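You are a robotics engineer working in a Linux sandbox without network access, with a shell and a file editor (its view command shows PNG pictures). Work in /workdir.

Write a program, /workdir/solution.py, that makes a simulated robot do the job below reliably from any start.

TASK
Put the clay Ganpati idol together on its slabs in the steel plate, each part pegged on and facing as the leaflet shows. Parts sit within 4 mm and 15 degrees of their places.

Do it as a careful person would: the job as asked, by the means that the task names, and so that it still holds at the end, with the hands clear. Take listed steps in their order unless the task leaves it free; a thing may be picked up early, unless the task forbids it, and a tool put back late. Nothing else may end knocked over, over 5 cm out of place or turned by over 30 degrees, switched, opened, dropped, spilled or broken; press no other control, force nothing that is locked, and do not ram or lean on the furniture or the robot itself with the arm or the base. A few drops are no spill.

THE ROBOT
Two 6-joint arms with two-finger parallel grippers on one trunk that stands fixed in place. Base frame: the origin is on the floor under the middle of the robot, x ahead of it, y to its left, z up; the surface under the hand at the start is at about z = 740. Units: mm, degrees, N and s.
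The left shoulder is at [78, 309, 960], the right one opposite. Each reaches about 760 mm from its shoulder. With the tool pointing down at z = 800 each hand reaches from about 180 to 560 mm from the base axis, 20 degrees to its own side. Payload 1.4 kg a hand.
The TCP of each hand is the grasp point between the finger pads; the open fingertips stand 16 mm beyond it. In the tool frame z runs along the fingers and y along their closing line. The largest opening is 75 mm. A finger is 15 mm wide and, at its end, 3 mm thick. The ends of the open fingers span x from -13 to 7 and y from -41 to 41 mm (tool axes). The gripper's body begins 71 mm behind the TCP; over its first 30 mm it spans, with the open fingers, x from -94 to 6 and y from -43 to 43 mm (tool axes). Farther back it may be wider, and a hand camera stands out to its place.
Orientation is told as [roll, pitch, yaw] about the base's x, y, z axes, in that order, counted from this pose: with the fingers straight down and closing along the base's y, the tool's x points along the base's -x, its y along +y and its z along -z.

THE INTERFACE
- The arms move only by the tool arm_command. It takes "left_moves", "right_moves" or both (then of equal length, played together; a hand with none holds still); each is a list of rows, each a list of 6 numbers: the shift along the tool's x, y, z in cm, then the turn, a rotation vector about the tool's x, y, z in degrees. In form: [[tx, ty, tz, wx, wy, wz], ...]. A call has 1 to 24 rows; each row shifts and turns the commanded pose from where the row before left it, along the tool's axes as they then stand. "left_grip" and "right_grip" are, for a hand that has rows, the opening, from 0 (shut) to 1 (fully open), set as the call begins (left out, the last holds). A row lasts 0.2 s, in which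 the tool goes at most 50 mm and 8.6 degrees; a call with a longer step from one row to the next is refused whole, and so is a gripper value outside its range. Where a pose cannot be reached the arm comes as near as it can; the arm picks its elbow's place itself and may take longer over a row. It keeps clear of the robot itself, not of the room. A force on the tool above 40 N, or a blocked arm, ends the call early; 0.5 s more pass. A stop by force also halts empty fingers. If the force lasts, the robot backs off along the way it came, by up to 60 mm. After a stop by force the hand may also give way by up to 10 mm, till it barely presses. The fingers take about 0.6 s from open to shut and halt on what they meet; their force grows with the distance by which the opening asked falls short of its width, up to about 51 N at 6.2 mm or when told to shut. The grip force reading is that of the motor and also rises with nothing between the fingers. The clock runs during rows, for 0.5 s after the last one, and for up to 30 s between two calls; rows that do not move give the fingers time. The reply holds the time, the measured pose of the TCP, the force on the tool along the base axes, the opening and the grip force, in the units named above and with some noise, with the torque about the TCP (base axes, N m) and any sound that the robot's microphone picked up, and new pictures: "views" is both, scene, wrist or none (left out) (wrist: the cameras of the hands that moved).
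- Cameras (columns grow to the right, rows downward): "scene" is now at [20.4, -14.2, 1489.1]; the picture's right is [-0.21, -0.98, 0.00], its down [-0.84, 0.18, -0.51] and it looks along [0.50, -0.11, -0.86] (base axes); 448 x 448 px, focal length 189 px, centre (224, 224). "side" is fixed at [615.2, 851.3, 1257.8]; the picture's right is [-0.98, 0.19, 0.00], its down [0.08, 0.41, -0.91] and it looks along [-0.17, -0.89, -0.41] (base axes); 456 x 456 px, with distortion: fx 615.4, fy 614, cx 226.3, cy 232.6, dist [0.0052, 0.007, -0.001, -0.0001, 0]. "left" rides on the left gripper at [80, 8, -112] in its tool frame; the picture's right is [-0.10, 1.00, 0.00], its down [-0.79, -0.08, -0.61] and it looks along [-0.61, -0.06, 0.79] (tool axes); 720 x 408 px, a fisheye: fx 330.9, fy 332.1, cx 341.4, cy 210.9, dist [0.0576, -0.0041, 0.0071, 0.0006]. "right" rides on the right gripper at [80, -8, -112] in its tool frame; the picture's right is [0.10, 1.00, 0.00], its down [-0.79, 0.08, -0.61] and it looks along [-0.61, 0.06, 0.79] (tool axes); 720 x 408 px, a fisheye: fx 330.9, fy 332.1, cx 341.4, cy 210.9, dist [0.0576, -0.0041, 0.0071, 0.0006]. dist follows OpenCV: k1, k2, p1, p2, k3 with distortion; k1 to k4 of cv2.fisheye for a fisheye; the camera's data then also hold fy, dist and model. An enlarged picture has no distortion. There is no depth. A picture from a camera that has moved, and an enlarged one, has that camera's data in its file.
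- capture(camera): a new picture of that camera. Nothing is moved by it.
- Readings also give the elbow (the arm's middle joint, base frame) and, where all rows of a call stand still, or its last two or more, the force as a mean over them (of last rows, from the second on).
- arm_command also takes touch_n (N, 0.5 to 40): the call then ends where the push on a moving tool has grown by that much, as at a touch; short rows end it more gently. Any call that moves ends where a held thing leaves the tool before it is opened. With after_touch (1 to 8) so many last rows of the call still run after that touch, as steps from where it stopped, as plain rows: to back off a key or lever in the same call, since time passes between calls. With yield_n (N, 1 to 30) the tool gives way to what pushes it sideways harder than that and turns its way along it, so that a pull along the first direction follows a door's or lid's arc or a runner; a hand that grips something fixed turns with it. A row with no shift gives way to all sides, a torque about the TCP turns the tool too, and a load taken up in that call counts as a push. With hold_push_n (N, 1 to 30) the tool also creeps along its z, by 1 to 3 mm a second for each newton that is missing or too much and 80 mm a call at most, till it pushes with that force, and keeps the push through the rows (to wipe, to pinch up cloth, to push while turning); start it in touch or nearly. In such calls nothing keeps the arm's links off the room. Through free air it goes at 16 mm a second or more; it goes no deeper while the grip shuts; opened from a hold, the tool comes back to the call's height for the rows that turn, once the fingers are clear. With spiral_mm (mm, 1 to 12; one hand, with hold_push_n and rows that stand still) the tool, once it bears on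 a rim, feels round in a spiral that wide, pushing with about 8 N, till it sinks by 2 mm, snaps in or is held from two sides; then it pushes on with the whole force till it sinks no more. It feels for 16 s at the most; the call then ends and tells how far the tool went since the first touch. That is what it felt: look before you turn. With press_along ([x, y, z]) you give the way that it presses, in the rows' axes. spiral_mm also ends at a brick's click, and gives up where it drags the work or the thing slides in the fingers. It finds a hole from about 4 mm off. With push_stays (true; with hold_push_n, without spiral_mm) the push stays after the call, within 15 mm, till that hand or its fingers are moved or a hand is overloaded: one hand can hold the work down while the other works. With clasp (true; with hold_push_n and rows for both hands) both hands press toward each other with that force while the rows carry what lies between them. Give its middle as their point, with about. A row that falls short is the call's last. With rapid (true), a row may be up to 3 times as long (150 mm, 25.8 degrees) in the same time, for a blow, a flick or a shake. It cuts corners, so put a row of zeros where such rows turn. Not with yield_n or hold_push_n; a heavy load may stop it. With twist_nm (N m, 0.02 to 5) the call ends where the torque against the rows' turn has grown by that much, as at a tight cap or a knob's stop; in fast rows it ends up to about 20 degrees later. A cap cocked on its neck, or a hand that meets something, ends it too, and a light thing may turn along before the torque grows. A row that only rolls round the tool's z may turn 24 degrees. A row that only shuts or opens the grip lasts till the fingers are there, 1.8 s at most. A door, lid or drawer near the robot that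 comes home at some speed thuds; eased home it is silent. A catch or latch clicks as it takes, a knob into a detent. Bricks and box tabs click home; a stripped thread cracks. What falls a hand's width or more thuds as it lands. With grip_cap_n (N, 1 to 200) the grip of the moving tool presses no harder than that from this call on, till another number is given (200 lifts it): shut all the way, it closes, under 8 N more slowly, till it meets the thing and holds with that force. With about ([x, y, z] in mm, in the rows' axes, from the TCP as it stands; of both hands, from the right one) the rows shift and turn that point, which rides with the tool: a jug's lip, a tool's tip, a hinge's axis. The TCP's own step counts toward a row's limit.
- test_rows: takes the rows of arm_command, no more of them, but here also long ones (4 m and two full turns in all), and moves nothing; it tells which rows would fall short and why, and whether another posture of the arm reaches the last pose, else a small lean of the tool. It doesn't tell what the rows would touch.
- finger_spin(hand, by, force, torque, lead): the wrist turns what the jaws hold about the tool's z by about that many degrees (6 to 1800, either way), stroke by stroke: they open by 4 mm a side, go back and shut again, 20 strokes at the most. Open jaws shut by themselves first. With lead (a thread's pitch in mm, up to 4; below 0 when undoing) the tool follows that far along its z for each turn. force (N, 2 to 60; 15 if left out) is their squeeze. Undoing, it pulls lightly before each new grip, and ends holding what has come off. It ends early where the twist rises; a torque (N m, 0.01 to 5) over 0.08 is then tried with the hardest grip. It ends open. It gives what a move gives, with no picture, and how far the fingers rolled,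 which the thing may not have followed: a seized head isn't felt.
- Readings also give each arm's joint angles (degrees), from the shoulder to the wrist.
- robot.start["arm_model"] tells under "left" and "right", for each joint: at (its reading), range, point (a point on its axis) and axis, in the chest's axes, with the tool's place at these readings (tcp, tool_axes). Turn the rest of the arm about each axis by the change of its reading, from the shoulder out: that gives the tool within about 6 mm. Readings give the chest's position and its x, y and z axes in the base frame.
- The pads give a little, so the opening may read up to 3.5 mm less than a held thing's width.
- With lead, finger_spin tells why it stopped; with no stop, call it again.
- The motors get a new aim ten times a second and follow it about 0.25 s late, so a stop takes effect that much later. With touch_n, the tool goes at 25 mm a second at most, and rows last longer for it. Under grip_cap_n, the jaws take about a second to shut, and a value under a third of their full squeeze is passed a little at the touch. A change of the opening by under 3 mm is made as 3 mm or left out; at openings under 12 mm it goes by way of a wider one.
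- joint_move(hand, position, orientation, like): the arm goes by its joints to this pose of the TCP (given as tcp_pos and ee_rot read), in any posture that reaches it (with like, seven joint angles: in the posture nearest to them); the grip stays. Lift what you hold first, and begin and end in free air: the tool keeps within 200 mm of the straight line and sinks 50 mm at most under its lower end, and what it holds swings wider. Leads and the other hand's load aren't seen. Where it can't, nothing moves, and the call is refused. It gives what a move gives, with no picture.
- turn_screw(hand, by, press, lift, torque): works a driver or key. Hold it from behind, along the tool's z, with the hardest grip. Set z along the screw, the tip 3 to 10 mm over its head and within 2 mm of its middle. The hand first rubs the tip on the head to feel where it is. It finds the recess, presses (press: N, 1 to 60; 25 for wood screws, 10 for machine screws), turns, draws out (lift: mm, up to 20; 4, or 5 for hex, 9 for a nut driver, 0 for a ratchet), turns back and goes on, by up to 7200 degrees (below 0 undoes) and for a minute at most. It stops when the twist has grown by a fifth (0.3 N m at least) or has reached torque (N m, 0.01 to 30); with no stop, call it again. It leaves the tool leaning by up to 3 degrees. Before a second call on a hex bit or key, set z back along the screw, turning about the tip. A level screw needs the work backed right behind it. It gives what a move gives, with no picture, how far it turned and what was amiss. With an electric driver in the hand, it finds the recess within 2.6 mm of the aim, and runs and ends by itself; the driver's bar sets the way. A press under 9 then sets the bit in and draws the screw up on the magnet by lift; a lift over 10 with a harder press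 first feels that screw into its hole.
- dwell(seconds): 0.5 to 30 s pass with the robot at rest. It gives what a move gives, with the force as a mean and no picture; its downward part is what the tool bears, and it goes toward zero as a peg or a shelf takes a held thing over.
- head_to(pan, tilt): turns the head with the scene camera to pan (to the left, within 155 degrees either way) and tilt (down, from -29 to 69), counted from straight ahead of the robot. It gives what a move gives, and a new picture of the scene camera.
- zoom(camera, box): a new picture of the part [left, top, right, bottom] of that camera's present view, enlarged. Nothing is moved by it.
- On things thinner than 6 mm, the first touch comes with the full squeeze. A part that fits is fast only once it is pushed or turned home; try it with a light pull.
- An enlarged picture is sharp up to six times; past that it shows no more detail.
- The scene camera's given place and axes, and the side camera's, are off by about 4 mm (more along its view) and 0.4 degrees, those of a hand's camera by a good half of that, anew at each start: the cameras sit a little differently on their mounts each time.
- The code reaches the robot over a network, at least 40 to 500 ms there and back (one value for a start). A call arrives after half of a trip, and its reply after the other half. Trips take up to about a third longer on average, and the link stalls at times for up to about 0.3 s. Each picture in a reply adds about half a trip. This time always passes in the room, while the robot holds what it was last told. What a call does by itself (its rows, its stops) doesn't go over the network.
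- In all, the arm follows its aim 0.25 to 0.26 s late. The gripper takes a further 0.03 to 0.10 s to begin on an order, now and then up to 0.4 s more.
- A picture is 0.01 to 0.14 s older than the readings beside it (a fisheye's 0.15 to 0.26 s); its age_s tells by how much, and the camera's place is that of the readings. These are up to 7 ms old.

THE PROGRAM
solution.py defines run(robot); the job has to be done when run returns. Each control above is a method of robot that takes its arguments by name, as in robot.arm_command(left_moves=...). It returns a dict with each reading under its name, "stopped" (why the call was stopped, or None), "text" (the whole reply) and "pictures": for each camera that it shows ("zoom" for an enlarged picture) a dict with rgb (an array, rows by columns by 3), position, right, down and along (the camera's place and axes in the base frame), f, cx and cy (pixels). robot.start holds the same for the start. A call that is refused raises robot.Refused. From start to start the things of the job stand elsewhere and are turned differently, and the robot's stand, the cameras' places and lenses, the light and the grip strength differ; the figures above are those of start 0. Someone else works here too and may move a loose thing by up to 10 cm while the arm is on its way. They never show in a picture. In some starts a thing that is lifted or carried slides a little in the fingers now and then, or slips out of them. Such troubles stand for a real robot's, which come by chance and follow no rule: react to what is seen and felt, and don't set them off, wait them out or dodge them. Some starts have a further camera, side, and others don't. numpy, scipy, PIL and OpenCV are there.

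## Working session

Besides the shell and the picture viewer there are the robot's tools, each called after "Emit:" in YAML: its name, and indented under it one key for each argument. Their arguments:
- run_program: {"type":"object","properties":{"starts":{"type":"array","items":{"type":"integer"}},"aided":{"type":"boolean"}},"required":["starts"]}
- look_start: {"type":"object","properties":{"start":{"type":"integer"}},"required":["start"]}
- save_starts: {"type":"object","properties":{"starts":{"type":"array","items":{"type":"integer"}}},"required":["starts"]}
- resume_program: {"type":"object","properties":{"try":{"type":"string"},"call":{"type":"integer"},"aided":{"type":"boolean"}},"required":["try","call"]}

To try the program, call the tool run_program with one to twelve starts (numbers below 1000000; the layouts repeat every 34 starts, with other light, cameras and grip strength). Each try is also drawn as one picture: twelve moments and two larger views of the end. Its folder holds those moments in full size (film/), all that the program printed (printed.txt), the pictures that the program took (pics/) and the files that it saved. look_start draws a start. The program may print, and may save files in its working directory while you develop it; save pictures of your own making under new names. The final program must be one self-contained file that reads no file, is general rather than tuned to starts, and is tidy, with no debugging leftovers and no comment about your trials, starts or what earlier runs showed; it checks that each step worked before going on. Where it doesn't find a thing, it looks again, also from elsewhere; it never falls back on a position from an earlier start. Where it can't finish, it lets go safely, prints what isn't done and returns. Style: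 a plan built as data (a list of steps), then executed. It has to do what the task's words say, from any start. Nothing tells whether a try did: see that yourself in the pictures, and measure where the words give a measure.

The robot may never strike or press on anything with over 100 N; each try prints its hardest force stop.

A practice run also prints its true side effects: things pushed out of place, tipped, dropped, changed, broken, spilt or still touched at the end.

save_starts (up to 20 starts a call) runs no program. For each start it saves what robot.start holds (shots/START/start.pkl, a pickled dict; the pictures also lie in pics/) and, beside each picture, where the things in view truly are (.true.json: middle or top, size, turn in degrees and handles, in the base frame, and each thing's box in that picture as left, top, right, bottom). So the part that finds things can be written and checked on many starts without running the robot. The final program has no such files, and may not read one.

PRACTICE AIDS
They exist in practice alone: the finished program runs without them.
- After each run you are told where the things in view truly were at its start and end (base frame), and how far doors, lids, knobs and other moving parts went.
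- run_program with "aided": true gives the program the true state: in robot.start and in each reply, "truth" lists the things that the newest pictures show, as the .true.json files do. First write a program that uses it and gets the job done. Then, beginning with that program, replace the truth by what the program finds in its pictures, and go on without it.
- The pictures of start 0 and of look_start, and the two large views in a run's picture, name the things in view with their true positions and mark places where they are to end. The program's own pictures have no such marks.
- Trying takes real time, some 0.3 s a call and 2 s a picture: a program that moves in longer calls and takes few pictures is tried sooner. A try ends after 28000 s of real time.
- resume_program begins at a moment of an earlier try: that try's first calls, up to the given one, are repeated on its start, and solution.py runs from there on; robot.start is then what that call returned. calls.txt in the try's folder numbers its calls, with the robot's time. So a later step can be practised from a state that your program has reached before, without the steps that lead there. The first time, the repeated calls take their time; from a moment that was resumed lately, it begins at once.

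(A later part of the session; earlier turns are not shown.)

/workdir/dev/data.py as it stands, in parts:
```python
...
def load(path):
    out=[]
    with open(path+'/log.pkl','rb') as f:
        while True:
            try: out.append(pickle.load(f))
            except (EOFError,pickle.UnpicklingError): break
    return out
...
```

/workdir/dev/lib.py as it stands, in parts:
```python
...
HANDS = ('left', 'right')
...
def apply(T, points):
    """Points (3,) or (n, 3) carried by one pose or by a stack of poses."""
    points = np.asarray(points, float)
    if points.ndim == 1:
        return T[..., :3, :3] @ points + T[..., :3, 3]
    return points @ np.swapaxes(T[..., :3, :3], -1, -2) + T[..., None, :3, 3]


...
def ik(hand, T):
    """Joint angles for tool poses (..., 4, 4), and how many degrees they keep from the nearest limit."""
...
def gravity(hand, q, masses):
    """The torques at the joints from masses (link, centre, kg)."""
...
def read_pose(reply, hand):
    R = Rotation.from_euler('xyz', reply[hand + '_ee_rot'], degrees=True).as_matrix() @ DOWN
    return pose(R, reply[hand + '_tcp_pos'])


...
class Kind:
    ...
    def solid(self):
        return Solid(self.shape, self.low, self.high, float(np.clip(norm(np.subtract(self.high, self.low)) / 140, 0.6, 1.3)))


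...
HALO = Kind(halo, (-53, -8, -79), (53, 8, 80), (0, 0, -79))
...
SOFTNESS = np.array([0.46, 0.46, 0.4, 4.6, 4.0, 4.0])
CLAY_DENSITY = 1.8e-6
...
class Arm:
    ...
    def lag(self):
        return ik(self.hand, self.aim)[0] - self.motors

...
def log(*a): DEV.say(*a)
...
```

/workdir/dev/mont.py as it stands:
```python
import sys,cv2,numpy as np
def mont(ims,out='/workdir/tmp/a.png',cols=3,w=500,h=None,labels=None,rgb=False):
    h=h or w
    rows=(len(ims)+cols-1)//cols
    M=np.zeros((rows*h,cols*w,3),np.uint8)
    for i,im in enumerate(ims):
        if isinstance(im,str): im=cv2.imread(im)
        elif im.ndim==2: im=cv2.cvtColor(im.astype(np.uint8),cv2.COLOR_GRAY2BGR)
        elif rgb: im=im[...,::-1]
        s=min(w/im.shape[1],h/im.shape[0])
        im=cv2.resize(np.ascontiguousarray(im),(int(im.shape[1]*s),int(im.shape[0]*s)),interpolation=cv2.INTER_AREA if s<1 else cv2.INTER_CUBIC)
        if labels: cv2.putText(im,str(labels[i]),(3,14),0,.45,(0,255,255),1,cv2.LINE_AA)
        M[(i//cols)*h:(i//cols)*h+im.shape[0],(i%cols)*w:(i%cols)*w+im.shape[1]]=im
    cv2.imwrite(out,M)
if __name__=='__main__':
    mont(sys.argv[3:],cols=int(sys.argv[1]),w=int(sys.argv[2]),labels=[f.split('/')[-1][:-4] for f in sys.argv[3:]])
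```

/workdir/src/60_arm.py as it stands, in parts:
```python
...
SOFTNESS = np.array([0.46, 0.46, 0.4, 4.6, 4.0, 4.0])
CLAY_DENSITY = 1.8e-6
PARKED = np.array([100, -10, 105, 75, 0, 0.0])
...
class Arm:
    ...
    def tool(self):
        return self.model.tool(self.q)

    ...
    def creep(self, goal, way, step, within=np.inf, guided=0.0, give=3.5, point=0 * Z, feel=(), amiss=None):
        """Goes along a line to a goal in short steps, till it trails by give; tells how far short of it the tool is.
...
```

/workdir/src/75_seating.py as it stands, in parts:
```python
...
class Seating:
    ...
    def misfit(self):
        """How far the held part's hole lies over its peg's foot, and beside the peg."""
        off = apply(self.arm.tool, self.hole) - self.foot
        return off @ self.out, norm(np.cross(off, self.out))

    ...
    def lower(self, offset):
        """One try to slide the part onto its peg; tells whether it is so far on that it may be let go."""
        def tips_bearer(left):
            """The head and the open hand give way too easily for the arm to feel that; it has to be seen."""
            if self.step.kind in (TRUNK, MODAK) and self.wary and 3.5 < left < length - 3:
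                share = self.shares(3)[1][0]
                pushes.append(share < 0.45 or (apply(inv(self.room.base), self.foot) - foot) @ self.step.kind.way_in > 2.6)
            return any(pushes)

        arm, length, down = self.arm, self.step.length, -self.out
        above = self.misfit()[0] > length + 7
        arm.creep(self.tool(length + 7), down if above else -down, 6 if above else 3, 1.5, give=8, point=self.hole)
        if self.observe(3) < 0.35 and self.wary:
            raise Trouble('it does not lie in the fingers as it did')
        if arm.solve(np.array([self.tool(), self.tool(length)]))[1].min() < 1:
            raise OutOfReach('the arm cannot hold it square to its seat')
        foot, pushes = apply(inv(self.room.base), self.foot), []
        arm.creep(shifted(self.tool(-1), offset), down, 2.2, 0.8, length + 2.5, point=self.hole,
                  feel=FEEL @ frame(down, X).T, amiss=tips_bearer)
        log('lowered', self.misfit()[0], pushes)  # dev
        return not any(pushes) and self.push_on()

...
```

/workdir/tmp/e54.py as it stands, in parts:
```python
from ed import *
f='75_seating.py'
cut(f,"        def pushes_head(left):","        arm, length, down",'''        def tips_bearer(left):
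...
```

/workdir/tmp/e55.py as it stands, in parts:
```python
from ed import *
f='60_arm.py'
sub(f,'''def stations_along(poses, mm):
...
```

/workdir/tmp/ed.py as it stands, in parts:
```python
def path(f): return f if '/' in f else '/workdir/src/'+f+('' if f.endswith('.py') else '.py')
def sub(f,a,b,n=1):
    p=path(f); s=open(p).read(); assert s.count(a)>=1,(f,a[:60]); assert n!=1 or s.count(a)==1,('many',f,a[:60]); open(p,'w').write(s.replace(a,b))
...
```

```bash
cd /workdir && cat > tmp/cq.py <<'E'
import sys; sys.path.insert(0,'/workdir/dev')
from data import *
import lib
np.set_printoptions(precision=1,suppress=True,linewidth=200)
run,a,b,hand=sys.argv[1],int(sys.argv[2]),int(sys.argv[3]),sys.argv[4]
last=None
with open('/workdir/runs/%s/log.pkl'%run,'rb') as f:
    while True:
        try: e=pickle.load(f)
        except Exception: break
        if e['_n']>b: break
        if hand+'_tcp_pos' in e: last=e
        if e['_n']>=a and e['_name']=='creep':
            l,s,p,_=e['v']; print(e['_n'],'left %.1f aside %.1f lag %.1f'%(l,s,p),np.array(last[hand+'_tcp_pos']),ik(hand,read_pose(last,hand))[0])
E
grep "PICK halo\|onward" runs/026_start89/say.txt | tail -8; python tmp/cq.py 026_start89 2354 2420 right; python tmp/cq.py 026_start89 2665 2690 right; python dev/show.py 026_start89 2393 2401 2686
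```

```text
1960 t2674 onward [(np.float64(1.0), 'seat')]
2046 t2780 onward [(np.float64(0.4), 'seat')]
2136 t2902 onward [(np.float64(0.8), 'seat')]
2195 t2975 PICK halo right 10 72
2228 t3035 onward [(np.float64(39.6), 'rest'), (np.float64(17.1), 'rest'), (np.float64(18.7), 'rest')]
2273 t3107 PICK halo left 10 84
2309 t3159 onward [(np.float64(4.0), 'seat')]
2563 t3540 onward [(np.float64(9.9), 'seat')]
2355 left 12.9 aside 5.2 lag -0.0 [ 452.2 -341.4  878.7] [-19.   11.5 127.4  13.8  45.7 -95.6]
2356 left 2.8 aside 6.6 lag -4.2 [ 452.1 -341.4  878.7] [-19.   11.5 127.4  13.8  45.7 -95.7]
2357 left -1.9 aside 4.8 lag -6.0 [ 452.1 -341.4  878.6] [-19.   11.5 127.4  13.8  45.7 -95.7]
2358 left -2.0 aside 2.6 lag -6.2 [ 452.1 -341.3  878.6] [-19.   11.5 127.3  14.   45.7 -95.7]
2359 left -1.6 aside 3.3 lag -5.7 [ 452.1 -341.3  878.6] [-19.   11.5 127.3  14.   45.7 -95.7]
2360 left -0.9 aside 2.1 lag -5.1 [ 452.1 -341.3  878.5] [-19.   11.5 127.3  14.   45.7 -95.7]
2361 left 3.5 aside 3.9 lag -0.6 [ 452.  -341.2  878.5] [-19.   11.5 127.4  13.9  45.7 -95.7]
2362 left -5.3 aside 2.0 lag -5.9 [ 452.  -341.2  878.5] [-19.   11.5 127.4  13.9  45.7 -95.7]
2363 left -2.4 aside 2.1 lag -3.0 [ 451.9 -341.3  878.2] [-19.   11.6 127.4  13.9  45.7 -95.7]
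2364 left -3.4 aside 1.1 lag -4.0 [ 451.9 -341.3  878.2] [-19.   11.6 127.4  13.9  45.7 -95.7]
2370 left 16.9 aside 1.8 lag -0.0 [ 451.8 -341.2  878.1] [-19.   11.5 127.4  13.8  45.7 -95.7]
2371 left 11.6 aside 1.8 lag -3.1 [ 451.8 -341.1  878. ] [-19.   11.5 127.5  13.8  45.7 -95.7]
2372 left 12.7 aside 3.9 lag -2.1 [ 451.7 -341.1  878. ] [-19.   11.5 127.5  13.8  45.7 -95.7]
2373 left 11.7 aside 2.4 lag -3.1 [ 451.7 -341.1  878. ] [-19.   11.5 127.5  13.8  45.7 -95.7]
2374 left 11.6 aside 2.3 lag -3.2 [ 451.7 -341.1  877.9] [-19.   11.5 127.5  13.8  45.7 -95.7]
2375 left 11.4 aside 2.2 lag -3.3 [ 451.7 -341.1  877.9] [-19.   11.5 127.5  13.8  45.7 -95.7]
2376 left 11.8 aside 4.0 lag -2.9 [ 451.7 -341.1  877.9] [-19.   11.5 127.5  13.8  45.7 -95.7]
2377 left 12.4 aside 2.2 lag -2.3 [ 451.7 -341.   877.9] [-18.9  11.5 127.5  13.8  45.7 -95.7]
2378 left 11.4 aside 0.7 lag -1.2 [ 451.7 -341.   877.8] [-18.9  11.5 127.5  13.7  45.7 -95.7]
2379 left 12.3 aside 2.6 lag 1.9 [ 451.6 -341.   877.8] [-18.9  11.5 127.5  13.7  45.7 -95.7]
2380 left 12.4 aside 3.1 lag 4.2 [ 451.6 -341.   877.8] [-18.9  11.5 127.5  13.7  45.7 -95.7]
2381 left 11.5 aside 2.4 lag 3.4 [ 451.6 -341.   877.8] [-18.9  11.5 127.5  13.7  45.7 -95.7]
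2382 left 11.6 aside 2.2 lag 5.6 [ 451.6 -340.9  877.8] [-18.9  11.5 127.6  13.7  45.7 -95.7]
2383 left 12.0 aside 4.0 lag 6.1 [ 451.6 -340.9  877.7] [-18.9  11.5 127.6  13.7  45.7 -95.7]
2384 left 12.2 aside 3.3 lag 6.3 [ 451.6 -340.9  877.7] [-18.9  11.5 127.6  13.7  45.7 -95.7]
2385 left 11.4 aside 4.1 lag 5.5 [ 451.6 -340.9  877.7] [-18.9  11.5 127.6  13.7  45.7 -95.7]
2386 left 11.8 aside 2.8 lag 5.9 [ 451.6 -340.9  877.7] [-19.   11.6 127.5  13.7  45.8 -95.7]
2387 left 11.9 aside 2.1 lag 5.9 [ 451.6 -340.9  877.7] [-19.   11.6 127.5  13.7  45.8 -95.7]
2388 left 11.5 aside 4.6 lag 5.6 [ 451.6 -340.9  877.9] [-19.   11.5 127.5  13.8  45.8 -95.7]
2389 left 11.8 aside 2.6 lag 5.9 [ 451.5 -340.9  877.9] [-19.   11.5 127.5  13.8  45.8 -95.7]
2393 left 6.5 aside 3.0 lag -0.1 [ 451.5 -340.9  877.9] [-19.   11.5 127.5  13.8  45.8 -95.7]
2394 left 7.0 aside 1.2 lag 3.3 [ 451.5 -340.9  877.9] [-19.   11.5 127.5  13.8  45.8 -95.7]
2395 left 6.5 aside 4.0 lag 5.8 [ 451.5 -340.9  877.9] [-19.   11.6 127.5  13.9  45.8 -95.8]
2396 left 4.7 aside 3.5 lag 7.0 [ 451.5 -340.9  877.8] [-19.   11.6 127.5  13.9  45.8 -95.8]
2397 left 2.9 aside 4.5 lag 8.2 [ 451.5 -340.9  877.8] [-19.   11.6 127.5  13.9  45.8 -95.8]
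2401 left 13.0 aside 6.6 lag -0.0 [ 451.5 -340.9  877.8] [-19.   11.6 127.5  13.9  45.8 -95.8]
2402 left 11.9 aside 4.0 lag -1.1 [ 451.5 -340.8  877.8] [-19.   11.6 127.5  13.9  45.8 -95.8]
2403 left 11.3 aside 3.4 lag -1.7 [ 451.5 -340.8  877.8] [-19.   11.6 127.5  13.9  45.8 -95.8]
2404 left 11.7 aside 2.6 lag -1.3 [ 451.5 -340.8  877.8] [-19.   11.6 127.5  13.9  45.8 -95.8]
2405 left 11.3 aside 1.8 lag -1.7 [ 451.5 -340.8  877.8] [-19.   11.6 127.5  13.9  45.8 -95.8]
2406 left 11.7 aside 2.2 lag -1.3 [ 451.5 -340.8  877.7] [-19.   11.6 127.5  13.9  45.8 -95.8]
2407 left 11.7 aside 1.0 lag -1.3 [ 451.5 -340.8  877.7] [-19.   11.6 127.5  13.9  45.8 -95.8]
2408 left 11.6 aside 2.3 lag 0.8 [ 451.5 -340.8  877.7] [-19.   11.6 127.5  13.9  45.8 -95.8]
2409 left 11.5 aside 1.5 lag 2.9 [ 451.5 -340.8  877.7] [-19.   11.6 127.5  13.9  45.8 -95.8]
2410 left 11.5 aside 1.9 lag 5.1 [ 451.5 -340.8  877.7] [-19.   11.6 127.5  13.9  45.8 -95.8]
2411 left 11.7 aside 1.9 lag 5.3 [ 451.5 -340.8  877.7] [-19.   11.6 127.5  13.9  45.8 -95.8]
2412 left 11.6 aside 3.3 lag 5.2 [ 451.5 -340.8  877.7] [-19.   11.6 127.5  13.9  45.8 -95.8]
2413 left 11.3 aside 2.8 lag 4.8 [ 451.5 -340.8  877.7] [-19.   11.6 127.5  13.9  45.8 -95.8]
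2414 left 11.5 aside 3.5 lag 5.1 [ 451.5 -340.7  877.7] [-19.   11.6 127.5  13.8  45.8 -95.8]
2415 left 11.7 aside 2.3 lag 5.3 [ 451.5 -340.7  877.7] [-19.   11.6 127.5  13.8  45.8 -95.8]
2416 left 11.4 aside 1.3 lag 5.0 [ 451.5 -340.7  877.7] [-19.   11.6 127.5  13.8  45.8 -95.8]
2417 left 11.4 aside 3.6 lag 5.0 [ 451.5 -340.7  877.7] [-19.   11.6 127.5  13.8  45.8 -95.8]
2418 left 11.9 aside 2.4 lag 5.5 [ 451.5 -340.7  877.7] [-19.   11.6 127.5  13.8  45.8 -95.8]
2665 left 13.9 aside 9.4 lag -0.0 [ 477.4 -322.5  870.1] [-19.   32.3  97.7  41.6  55.9 -70.1]
2666 left 13.2 aside 4.9 lag -0.7 [ 477.4 -322.5  870. ] [-19.   32.3  97.7  41.6  55.9 -70.1]
2667 left 13.1 aside 3.6 lag -0.8 [ 477.4 -322.5  870. ] [-19.   32.3  97.7  41.6  55.9 -70.1]
2668 left 13.2 aside 3.7 lag -0.8 [ 477.3 -322.5  870. ] [-19.   32.4  97.6  41.8  56.  -70.3]
2669 left 12.9 aside 3.0 lag -1.0 [ 477.3 -322.5  870. ] [-19.   32.4  97.6  41.8  56.  -70.3]
2670 left 13.3 aside 3.0 lag -0.6 [ 477.3 -322.5  870. ] [-19.   32.4  97.6  41.8  56.  -70.3]
2671 left 14.0 aside 2.2 lag 0.1 [ 477.3 -322.4  870. ] [-19.   32.4  97.6  41.8  55.9 -70.3]
2672 left 13.3 aside 1.4 lag 1.6 [ 477.3 -322.5  870. ] [-19.   32.4  97.6  41.8  56.  -70.3]
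2673 left 13.0 aside 1.8 lag 3.5 [ 477.3 -322.5  870. ] [-19.   32.4  97.6  41.8  56.  -70.3]
2674 left 12.9 aside 1.9 lag 3.4 [ 477.3 -322.5  869.9] [-19.   32.4  97.6  41.8  56.  -70.3]
2675 left 13.2 aside 1.9 lag 5.9 [ 477.3 -322.5  869.9] [-19.   32.4  97.6  41.8  56.  -70.3]
2676 left 12.6 aside 5.1 lag 5.3 [ 477.3 -322.4  869.9] [-19.   32.4  97.6  41.8  55.9 -70.3]
2677 left 13.1 aside 2.5 lag 5.8 [ 477.3 -322.5  869.9] [-19.   32.4  97.6  41.8  56.  -70.3]
2678 left 13.1 aside 2.0 lag 5.8 [ 477.3 -322.5  869.9] [-19.   32.4  97.6  41.8  56.  -70.3]
2679 left 12.9 aside 3.3 lag 5.6 [ 477.3 -322.4  869.9] [-19.   32.4  97.6  41.8  55.9 -70.3]
2680 left 11.3 aside 1.5 lag 3.9 [ 477.3 -322.5  869.9] [-19.   32.4  97.6  41.8  56.  -70.3]
2681 left 2.4 aside 1.6 lag -4.9 [ 477.3 -322.5  869.9] [-19.   32.4  97.6  41.8  56.  -70.3]
2682 left -0.5 aside 1.5 lag -5.6 [ 477.3 -322.4  869.8] [-19.   32.4  97.6  41.8  55.9 -70.3]
2687 left 14.0 aside 0.0 lag 0.0 [ 477.3 -322.4  869.8] [-19.   32.4  97.6  41.8  55.9 -70.3]
2688 left 11.4 aside 5.4 lag 0.9 [ 477.3 -322.4  869.8] [-19.   32.4  97.6  41.8  55.9 -70.3]
2689 left 9.9 aside 4.5 lag 2.9 [ 477.3 -322.4  869.8] [-19.   32.4  97.6  41.8  55.9 -70.3]
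2690 left 5.5 aside 5.1 lag 2.0 [ 477.3 -322.4  869.8] [-19.   32.4  97.6  41.8  55.9 -70.3]
```

View /workdir/tmp/a.png

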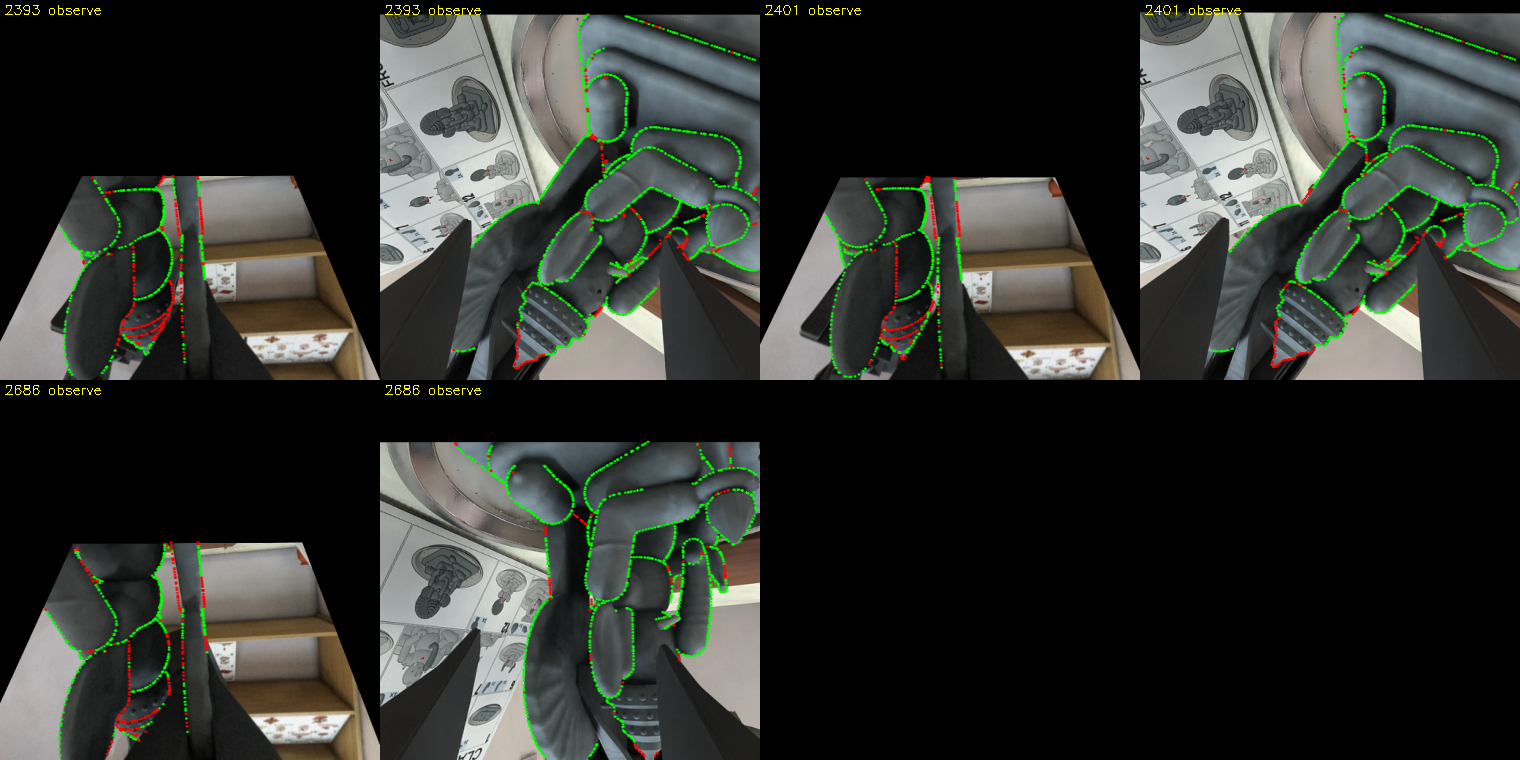

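```bash
cd /workdir && cat > tmp/hw.py <<'E'
import sys,glob; sys.path.insert(0,'/workdir/dev')
from data import *
import lib
np.set_printoptions(precision=2,suppress=True,linewidth=200)
# joint lag (aim - read) while the halo hangs free, against its modelled torque
for d in sorted(glob.glob('/workdir/runs/02[56]_start*')):
    out=[]
    with open(d+'/log.pkl','rb') as f:
        while True:
            try: e=pickle.load(f)
            except Exception: break
            if e['_name']=='state':
                for hand,a in zip(HANDS,e['state']['arms']):
                    if a['load'] and a['known'] and a['load'][0] in('HALO','BELLY','CHEST'):
                        k=getattr(lib,a['load'][0]); lag=ik(hand,a['aim'])[0]-a['motors']
                        tq=gravity(hand,a['motors'],[(6,apply(a['load'][1],k.solid.centroid),CLAY_DENSITY*k.solid.volume)])
                        if a['load'][0]=='HALO': print(d[-8:],e['_n'],hand,'lag',lag[1:],'model',-(SOFTNESS*tq)[1:])
print(HALO.solid.volume*CLAY_DENSITY)
E
python tmp/hw.py; python tmp/cq.py 026_start89 2354 2372 left
```

```text
_start54 1785 right lag [-0.67 -0.87 -0.   -1.94 -0.05] model [-0.49 -0.23 -0.05 -1.33  0.02]
_start54 1847 right lag [-0.61 -0.31  0.52  0.72 -0.1 ] model [-0.23 -0.15  0.71  0.64 -0.02]
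_start56 2020 right lag [-1.29 -1.02  0.21 -1.51  0.21] model [-0.49 -0.24 -0.22 -1.23  0.01]
_start56 2088 right lag [-0.35 -1.11  0.83 -0.6  -0.17] model [-0.3  -0.19  0.32 -0.71  0.  ]
_start57 2581 right lag [-0.87 -0.67 -0.3  -1.96  0.03] model [-0.53 -0.26 -0.41 -1.29 -0.09]
_start57 2655 left lag [-0.61 -0.81 -0.83  0.87  0.01] model [-0.34 -0.28 -0.87  0.75  0.01]
_start59 2067 right lag [-0.76 -0.61 -0.43 -1.02 -0.2 ] model [-0.55 -0.28 -0.64 -0.84 -0.02]
_start60 2029 right lag [-1.35 -0.87  0.34 -1.98 -0.07] model [-0.53 -0.24 -0.2  -1.52 -0.01]
_start60 2092 right lag [-1.05 -0.49  0.71 -0.55 -0.07] model [-0.35 -0.2   0.24 -0.64 -0.01]
_start62 1867 right lag [-1.02 -1.03  0.49 -1.36 -0.03] model [-0.48 -0.23 -0.03 -0.95 -0.02]
_start62 1929 right lag [-0.32 -0.67  0.04  0.32 -0.12] model [-0.26 -0.23 -0.13  0.26 -0.  ]
_start63 2602 right lag [-2.75 -1.87 -1.75 -2.81 -0.96] model [-0.6  -0.3  -0.85 -1.02 -0.01]
_start63 2671 left lag [-1.02 -0.69 -2.76  0.34  0.14] model [-0.56 -0.34 -2.16  0.06 -0.04]
_start30 2081 right lag [-0.93  0.51 -1.08 -2.23 -0.17] model [-0.58 -0.28 -0.64 -1.4  -0.09]
_start30 2163 right lag [-0.78 -0.78 -0.91  0.27 -0.  ] model [-0.4  -0.26 -0.87  0.17 -0.01]
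_start30 2226 left lag [-1.15 -1.04  0.76 -0.07 -0.19] model [-0.45 -0.2   0.24 -0.12 -0.  ]
_start30 2286 left lag [-0.81 -0.93  0.8   1.45  0.35] model [-0.35 -0.18  0.21  1.01 -0.02]
_start30 2346 right lag [-0.96 -0.69 -2.95  0.    0.75] model [-0.64 -0.34 -2.5  -0.05  0.58]
_start31 2039 right lag [-0.09 -0.78  0.06 -0.59 -0.16] model [-0.53 -0.27 -0.49 -0.62 -0.02]
_start32 2256 right lag [-1.07 -0.13 -1.26 -0.91  0.02] model [-0.58 -0.31 -1.04 -0.79  0.05]
_start89 2228 right lag [-1.43  0.37 -1.49 -1.4  -0.16] model [-0.59 -0.29 -0.81 -1.06 -0.  ]
_start89 2309 left lag [-0.79 -0.91 -2.67  0.35 -0.07] model [-0.54 -0.33 -2.04  0.11 -0.01]
_start89 2550 left lag [-1.22 -1.69 -2.14 -0.54 -0.87] model [-0.68 -0.37 -1.83 -0.13  0.03]
_start89 2563 left lag [-1.22 -1.69 -2.14 -0.54 -0.87] model [-0.68 -0.37 -1.83 -0.13  0.03]
_start91 2046 right lag [-0.92 -0.46 -0.73 -1.73 -0.08] model [-0.53 -0.25 -0.32 -1.24 -0.09]
_start91 2128 left lag [-0.85 -1.12 -0.91  0.57 -0.01] model [-0.46 -0.3  -1.02  0.67  0.01]
_start92 1726 right lag [-0.95 -0.77 -0.51 -2.91 -0.35] model [-0.54 -0.25 -0.37 -1.49  0.03]
_start92 1988 right lag [-0.92 -0.05  0.57  0.69  0.09] model [-0.3  -0.16  0.72  0.6   0.  ]
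_start95 1933 right lag [-0.92 -1.67  0.73 -1.82  0.47] model [-0.56 -0.27 -0.53 -1.28 -0.  ]
_start95 1986 left lag [-0.31 -0.26 -2.79 -0.07  0.49] model [-0.43 -0.32 -2.5  -0.14  0.44]
0.2280776004
2355 left 12.9 aside 5.2 lag -0.0 [ 504.5 -228.7  923.8] [-39.   68.4  51.7 -23.7 -53.7   6.5]
2356 left 2.8 aside 6.6 lag -4.2 [ 504.3 -230.3  913.8] [-39.2  69.6  51.9 -25.7 -53.3   5.9]
2357 left -1.9 aside 4.8 lag -6.0 [ 505.2 -228.9  909.3] [-39.   70.1  51.7 -25.6 -53.7   6.6]
2358 left -2.0 aside 2.6 lag -6.2 [ 507.1 -228.2  909.3] [-38.9  70.   52.  -26.3 -53.2   6.2]
2359 left -1.6 aside 3.3 lag -5.7 [ 506.3 -228.6  909.7] [-38.9  70.2  51.6 -25.9 -53.7   6.5]
2360 left -0.9 aside 2.1 lag -5.1 [ 507.4 -228.2  910.4] [-38.8  70.2  51.4 -25.6 -53.6   6.4]
2361 left 3.5 aside 3.9 lag -0.6 [ 506.2 -230.6  914.8] [-39.1  70.   51.1 -25.8 -53.5   6.2]
2362 left -5.3 aside 2.0 lag -5.9 [ 507.4 -228.1  905.7] [-38.8  70.6  51.8 -26.6 -53.5   6.5]
2363 left -2.4 aside 2.1 lag -3.0 [ 507.5 -228.9  908.9] [-38.9  70.5  51.4 -26.4 -53.4   6.1]
2364 left -3.4 aside 1.1 lag -4.0 [ 508.2 -228.2  907.9] [-38.8  70.7  51.4 -26.6 -53.6   6.4]
2370 left 16.9 aside 1.8 lag -0.0 [ 508.2 -228.5  908.8] [-38.8  70.6  51.2 -26.1 -53.6   6.7]
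2371 left 11.6 aside 1.8 lag -3.1 [ 505.1 -231.   903.8] [-39.2  71.   51.6 -27.  -53.3   6.5]
2372 left 12.7 aside 3.9 lag -2.1 [ 504.9 -230.9  904.9] [-39.2  70.8  51.8 -27.4 -53.4   6.2]
```

```bash
cd /workdir && cat > tmp/hw2.py <<'E'
import sys,glob; sys.path.insert(0,'/workdir/dev')
from data import *
import lib
np.set_printoptions(precision=1,suppress=True,linewidth=200)
for d in sorted(glob.glob('/workdir/runs/02[256]_start*')):
    groups=[];on=False;cur=[]
    with open(d+'/log.pkl','rb') as f:
        while True:
            try: e=pickle.load(f)
            except Exception: break
            if e['_name']=='creep': cur.append(e['v'][:3])
            if e['_name']=='observe':
                th=e['shots'][0]['things']
                if th.get('load',[0])[0]=='HALO' and cur and on: groups.append(np.array(cur))
                on=th.get('load',[0])[0]=='HALO'; cur=[]
    if groups: print(d[-8:],len(groups),'hover lag',groups[0][1:7,2],'| lower left',groups[1][:9,0] if len(groups)>1 else '')
E
python tmp/hw2.py
```

```text
start102 2 hover lag [-4.6 -2.2 -3.9 -3.5  0.2 -4.9] | lower left [13.5 13.8 13.4 13.4 13.4 13.7 13.8 13.1 10.7]
start103 2 hover lag [-5.9 -6.9 -3.7 -0.1 -5.  -4.6] | lower left [13.1 11.8 11.7 11.   8.   6.   3.4  1.   0.9]
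start108 2 hover lag [-5.6 -3.4 -5.2 -3.2] | lower left [19.5 12.9 12.9 15.1 11.9 12.7 14.6 13.1 10.4]
start110 2 hover lag [-6.8 -4.  -3.7] | lower left [20.4 12.3 14.4 14.3 14.1 15.  12.8 12.1 12. ]
start112 2 hover lag [-2.7 -0.5 -0.8] | lower left [17.8 13.8 13.3 14.1 14.9 11.8 13.7 14.6 12. ]
start113 2 hover lag [-2.4 -2.4 -1.1 -2.4] | lower left [14.   9.5  8.2  3.9  2.5  1.  -0.3]
start116 2 hover lag [-8.6 -2.2 -6.1 -7.3 -5.3 -3.4] | lower left [17.9 13.1 12.  12.4 12.8 11.2 11.7 11.8 10.1]
start117 2 hover lag [-11.5  -9.3  -9.2  -8.4  -2.7  -7.6] | lower left [14.9  8.8  5.7  1.9  1.2  0.5]
start120 14 hover lag [ 5.8 11.5] | lower left [ 2.4  1.7 -0.9]
_start54 2 hover lag [-5.8 -2.2 -3.4 -2. ] | lower left [20.  16.3 13.3 12.6 12.9 14.  14.5 14.1 13.2]
_start56 2 hover lag [-1.8 -3.9 -2.7] | lower left [19.3 14.8 13.8 12.7 13.5 15.3 12.3 10.8 11.6]
_start57 2 hover lag [-2.7 -4.8  1.  -5.8  0.5] | lower left [18.3 12.1 11.1 11.2 11.4 11.5 11.4 11.5 11.6]
_start59 2 hover lag [-3.4 -0.1 -2. ] | lower left [17.1 14.  12.5 12.2  8.8  3.5  1.9  0.7 -0.6]
_start60 2 hover lag [-3.4 -3.4  0.  -3.5] | lower left [15.3 12.7 12.6 13.3 13.2 11.3 12.5 14.7  8.6]
_start62 2 hover lag [-4.3 -1.5 -1.8 -1.2] | lower left [18.3 13.3 15.6 12.1 14.4 12.1 12.1 12.2 12. ]
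_start63 2 hover lag [-7.4 -3.7 -4.2] | lower left [17.6 13.7  7.9  7.8  5.9  3.1  1.3  0.8  1.1]
_start30 4 hover lag [-4.7 -6.  -2.1 -2.4 -0.9 -4. ] | lower left [18.7 13.2 16.6 12.5 12.6 13.2 12.6 12.2 11.9]
_start31 2 hover lag [ 0.9 -2.3 -4.1 -0.4 -3.2] | lower left [16.8 10.8 12.8 13.7 12.2  9.   5.2  4.5  1.2]
_start89 18 hover lag [-4.2 -6.  -6.2 -5.7 -5.1 -0.6] | lower left [16.9 11.6 12.7 11.7 11.6 11.4 11.8 12.4 11.4]
_start91 2 hover lag [-9.5 -8.5 -7.5 -6.8 -6.6 -6.4] | lower left [17.7  9.4  7.2  6.4  4.1  2.5  1.   0.7  0.7]
_start92 2 hover lag [-0.9 -2.2 -1.4 -5.  -3.2 -1.3] | lower left [20.4 16.  12.7 13.6 15.5 11.4 11.6 10.2  8.1]
_start95 2 hover lag [-5.4 -0.8 -3.4] | lower left [15.8 11.1 10.3  5.   2.5  1.3  0.2]
```

```bash
cd /workdir && cat > tmp/e56.py <<'E'
from ed import *
sub('60_arm.py',"CLAY_DENSITY = 1.8e-6","CLAY_DENSITY = 2.3e-6")
sub('75_seating.py',"""        above = self.misfit()[0] > length + 7
        arm.creep(self.tool(length + 7), down if above else -down, 6 if above else 3, 1.5, give=8, point=self.hole)
""","""        way, stride, give = (down, 6, 8) if self.misfit()[0] > length + 7 else (-down, 3, 9 + 6 * (self.step.kind is HALO))
        arm.creep(self.tool(length + 7), way, stride, 1.5, give=give, point=self.hole)
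""")
E
cd tmp && python e56.py && cd .. && python build.py && grep -n "CLAY_DENSITY\|stations_along\|tips_bearer\|set_right\|widening" src/*.py | cut -c1-140; cat build.py mk.py; grep -n "^[0-9]* t[0-9]* \(seen ear\|sighted\)" runs/026_start95/say.txt | tail -3; python dev/show.py 026_start95 2091 2119 2163 2211
```

```text
src/60_arm.py:7:CLAY_DENSITY = 2.3e-6
src/60_arm.py:11:def stations_along(hand, poses, mm):
src/60_arm.py:128:        stations = stations_along(self.hand, [self.aim, *aims], mm)
src/60_arm.py:154:            weight = 6, apply(self.load.T, self.load.solid.centroid), CLAY_DENSITY * self.load.solid.volume
src/70_moving.py:35:        The gap that a way keeps grows by widening with each mm from its ends."""
src/70_moving.py:49:            need, doubtful = np.minimum((gaps + widening * norm(apart)).min(1), 9), np.flatnonzero(good)
src/70_moving.py:64:        for careful, widening in [(True, 0.15)] * bool(arm.load) + [(False, 0.15), (False, 0.03)]:
src/70_moving.py:66:            log('way', careful, widening, corners is not None) if careful or corners is None else None  # dev
src/75_seating.py:68:    def set_right(self):
src/75_seating.py:143:        def tips_bearer(left):
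src/75_seating.py:159:                  feel=FEEL @ frame(down, X).T, amiss=tips_bearer)
src/76_job.py:107:            self.seat(step, arm, arm.tool, Seating.set_right)
import glob,sys,re
src=''.join(open(f).read().strip('\n')+'\n\n\n' for f in sorted(glob.glob('/workdir/src/[0-9]*.py'))).rstrip('\n')+'\n'
hook="""
class DEV:
    say=staticmethod(lambda *a,**k:None); keep=staticmethod(lambda *a,**k:None)
def log(*a): DEV.say(*a)
def keep(*a,**k): DEV.keep(*a,**k)
"""
open('/workdir/dev/lib.py','w').write(src+hook)
if 'final' in sys.argv: open('/workdir/solution.py','w').write(''.join(l for l in src.splitlines(True) if not l.rstrip().endswith('# dev')))
"""python mk.py [steps] [folder call]: builds a development solution.py with a frozen copy of the library."""
import sys,os,shutil,time
os.system('python /workdir/build.py'); name='lib_%d'%(time.time()%1e6); os.makedirs('/workdir/dev/frozen',exist_ok=True); shutil.copy('/workdir/dev/lib.py',f'/workdir/dev/frozen/{name}.py')
steps=int(sys.argv[1]) if len(sys.argv)>1 else 99; state=('/workdir/'+sys.argv[2],int(sys.argv[3])) if len(sys.argv)>3 else None
open('/workdir/solution.py','w').write(f"import sys; sys.path[:0]=['/workdir/dev','/workdir/dev/frozen']\nimport {name} as L, devrun\ndef run(robot): devrun.main(robot,L,{steps},{state},{os.environ.get('ONLY') and os.environ['ONLY'].split(',')})\n")
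646:2250 t3476 sighted 0.81 [-2.4 -1.5 -0.5] [ 0.1 -1.1  0.1]
648:2255 t3482 sighted 0.65 [ 0.9 -0.1  0.1] [ 0.4  0.  -0.4]
649:2262 t3490 sighted 0.73 [-0.6 -0.2 -0.1] [-0.  -0.1 -0.1]
```

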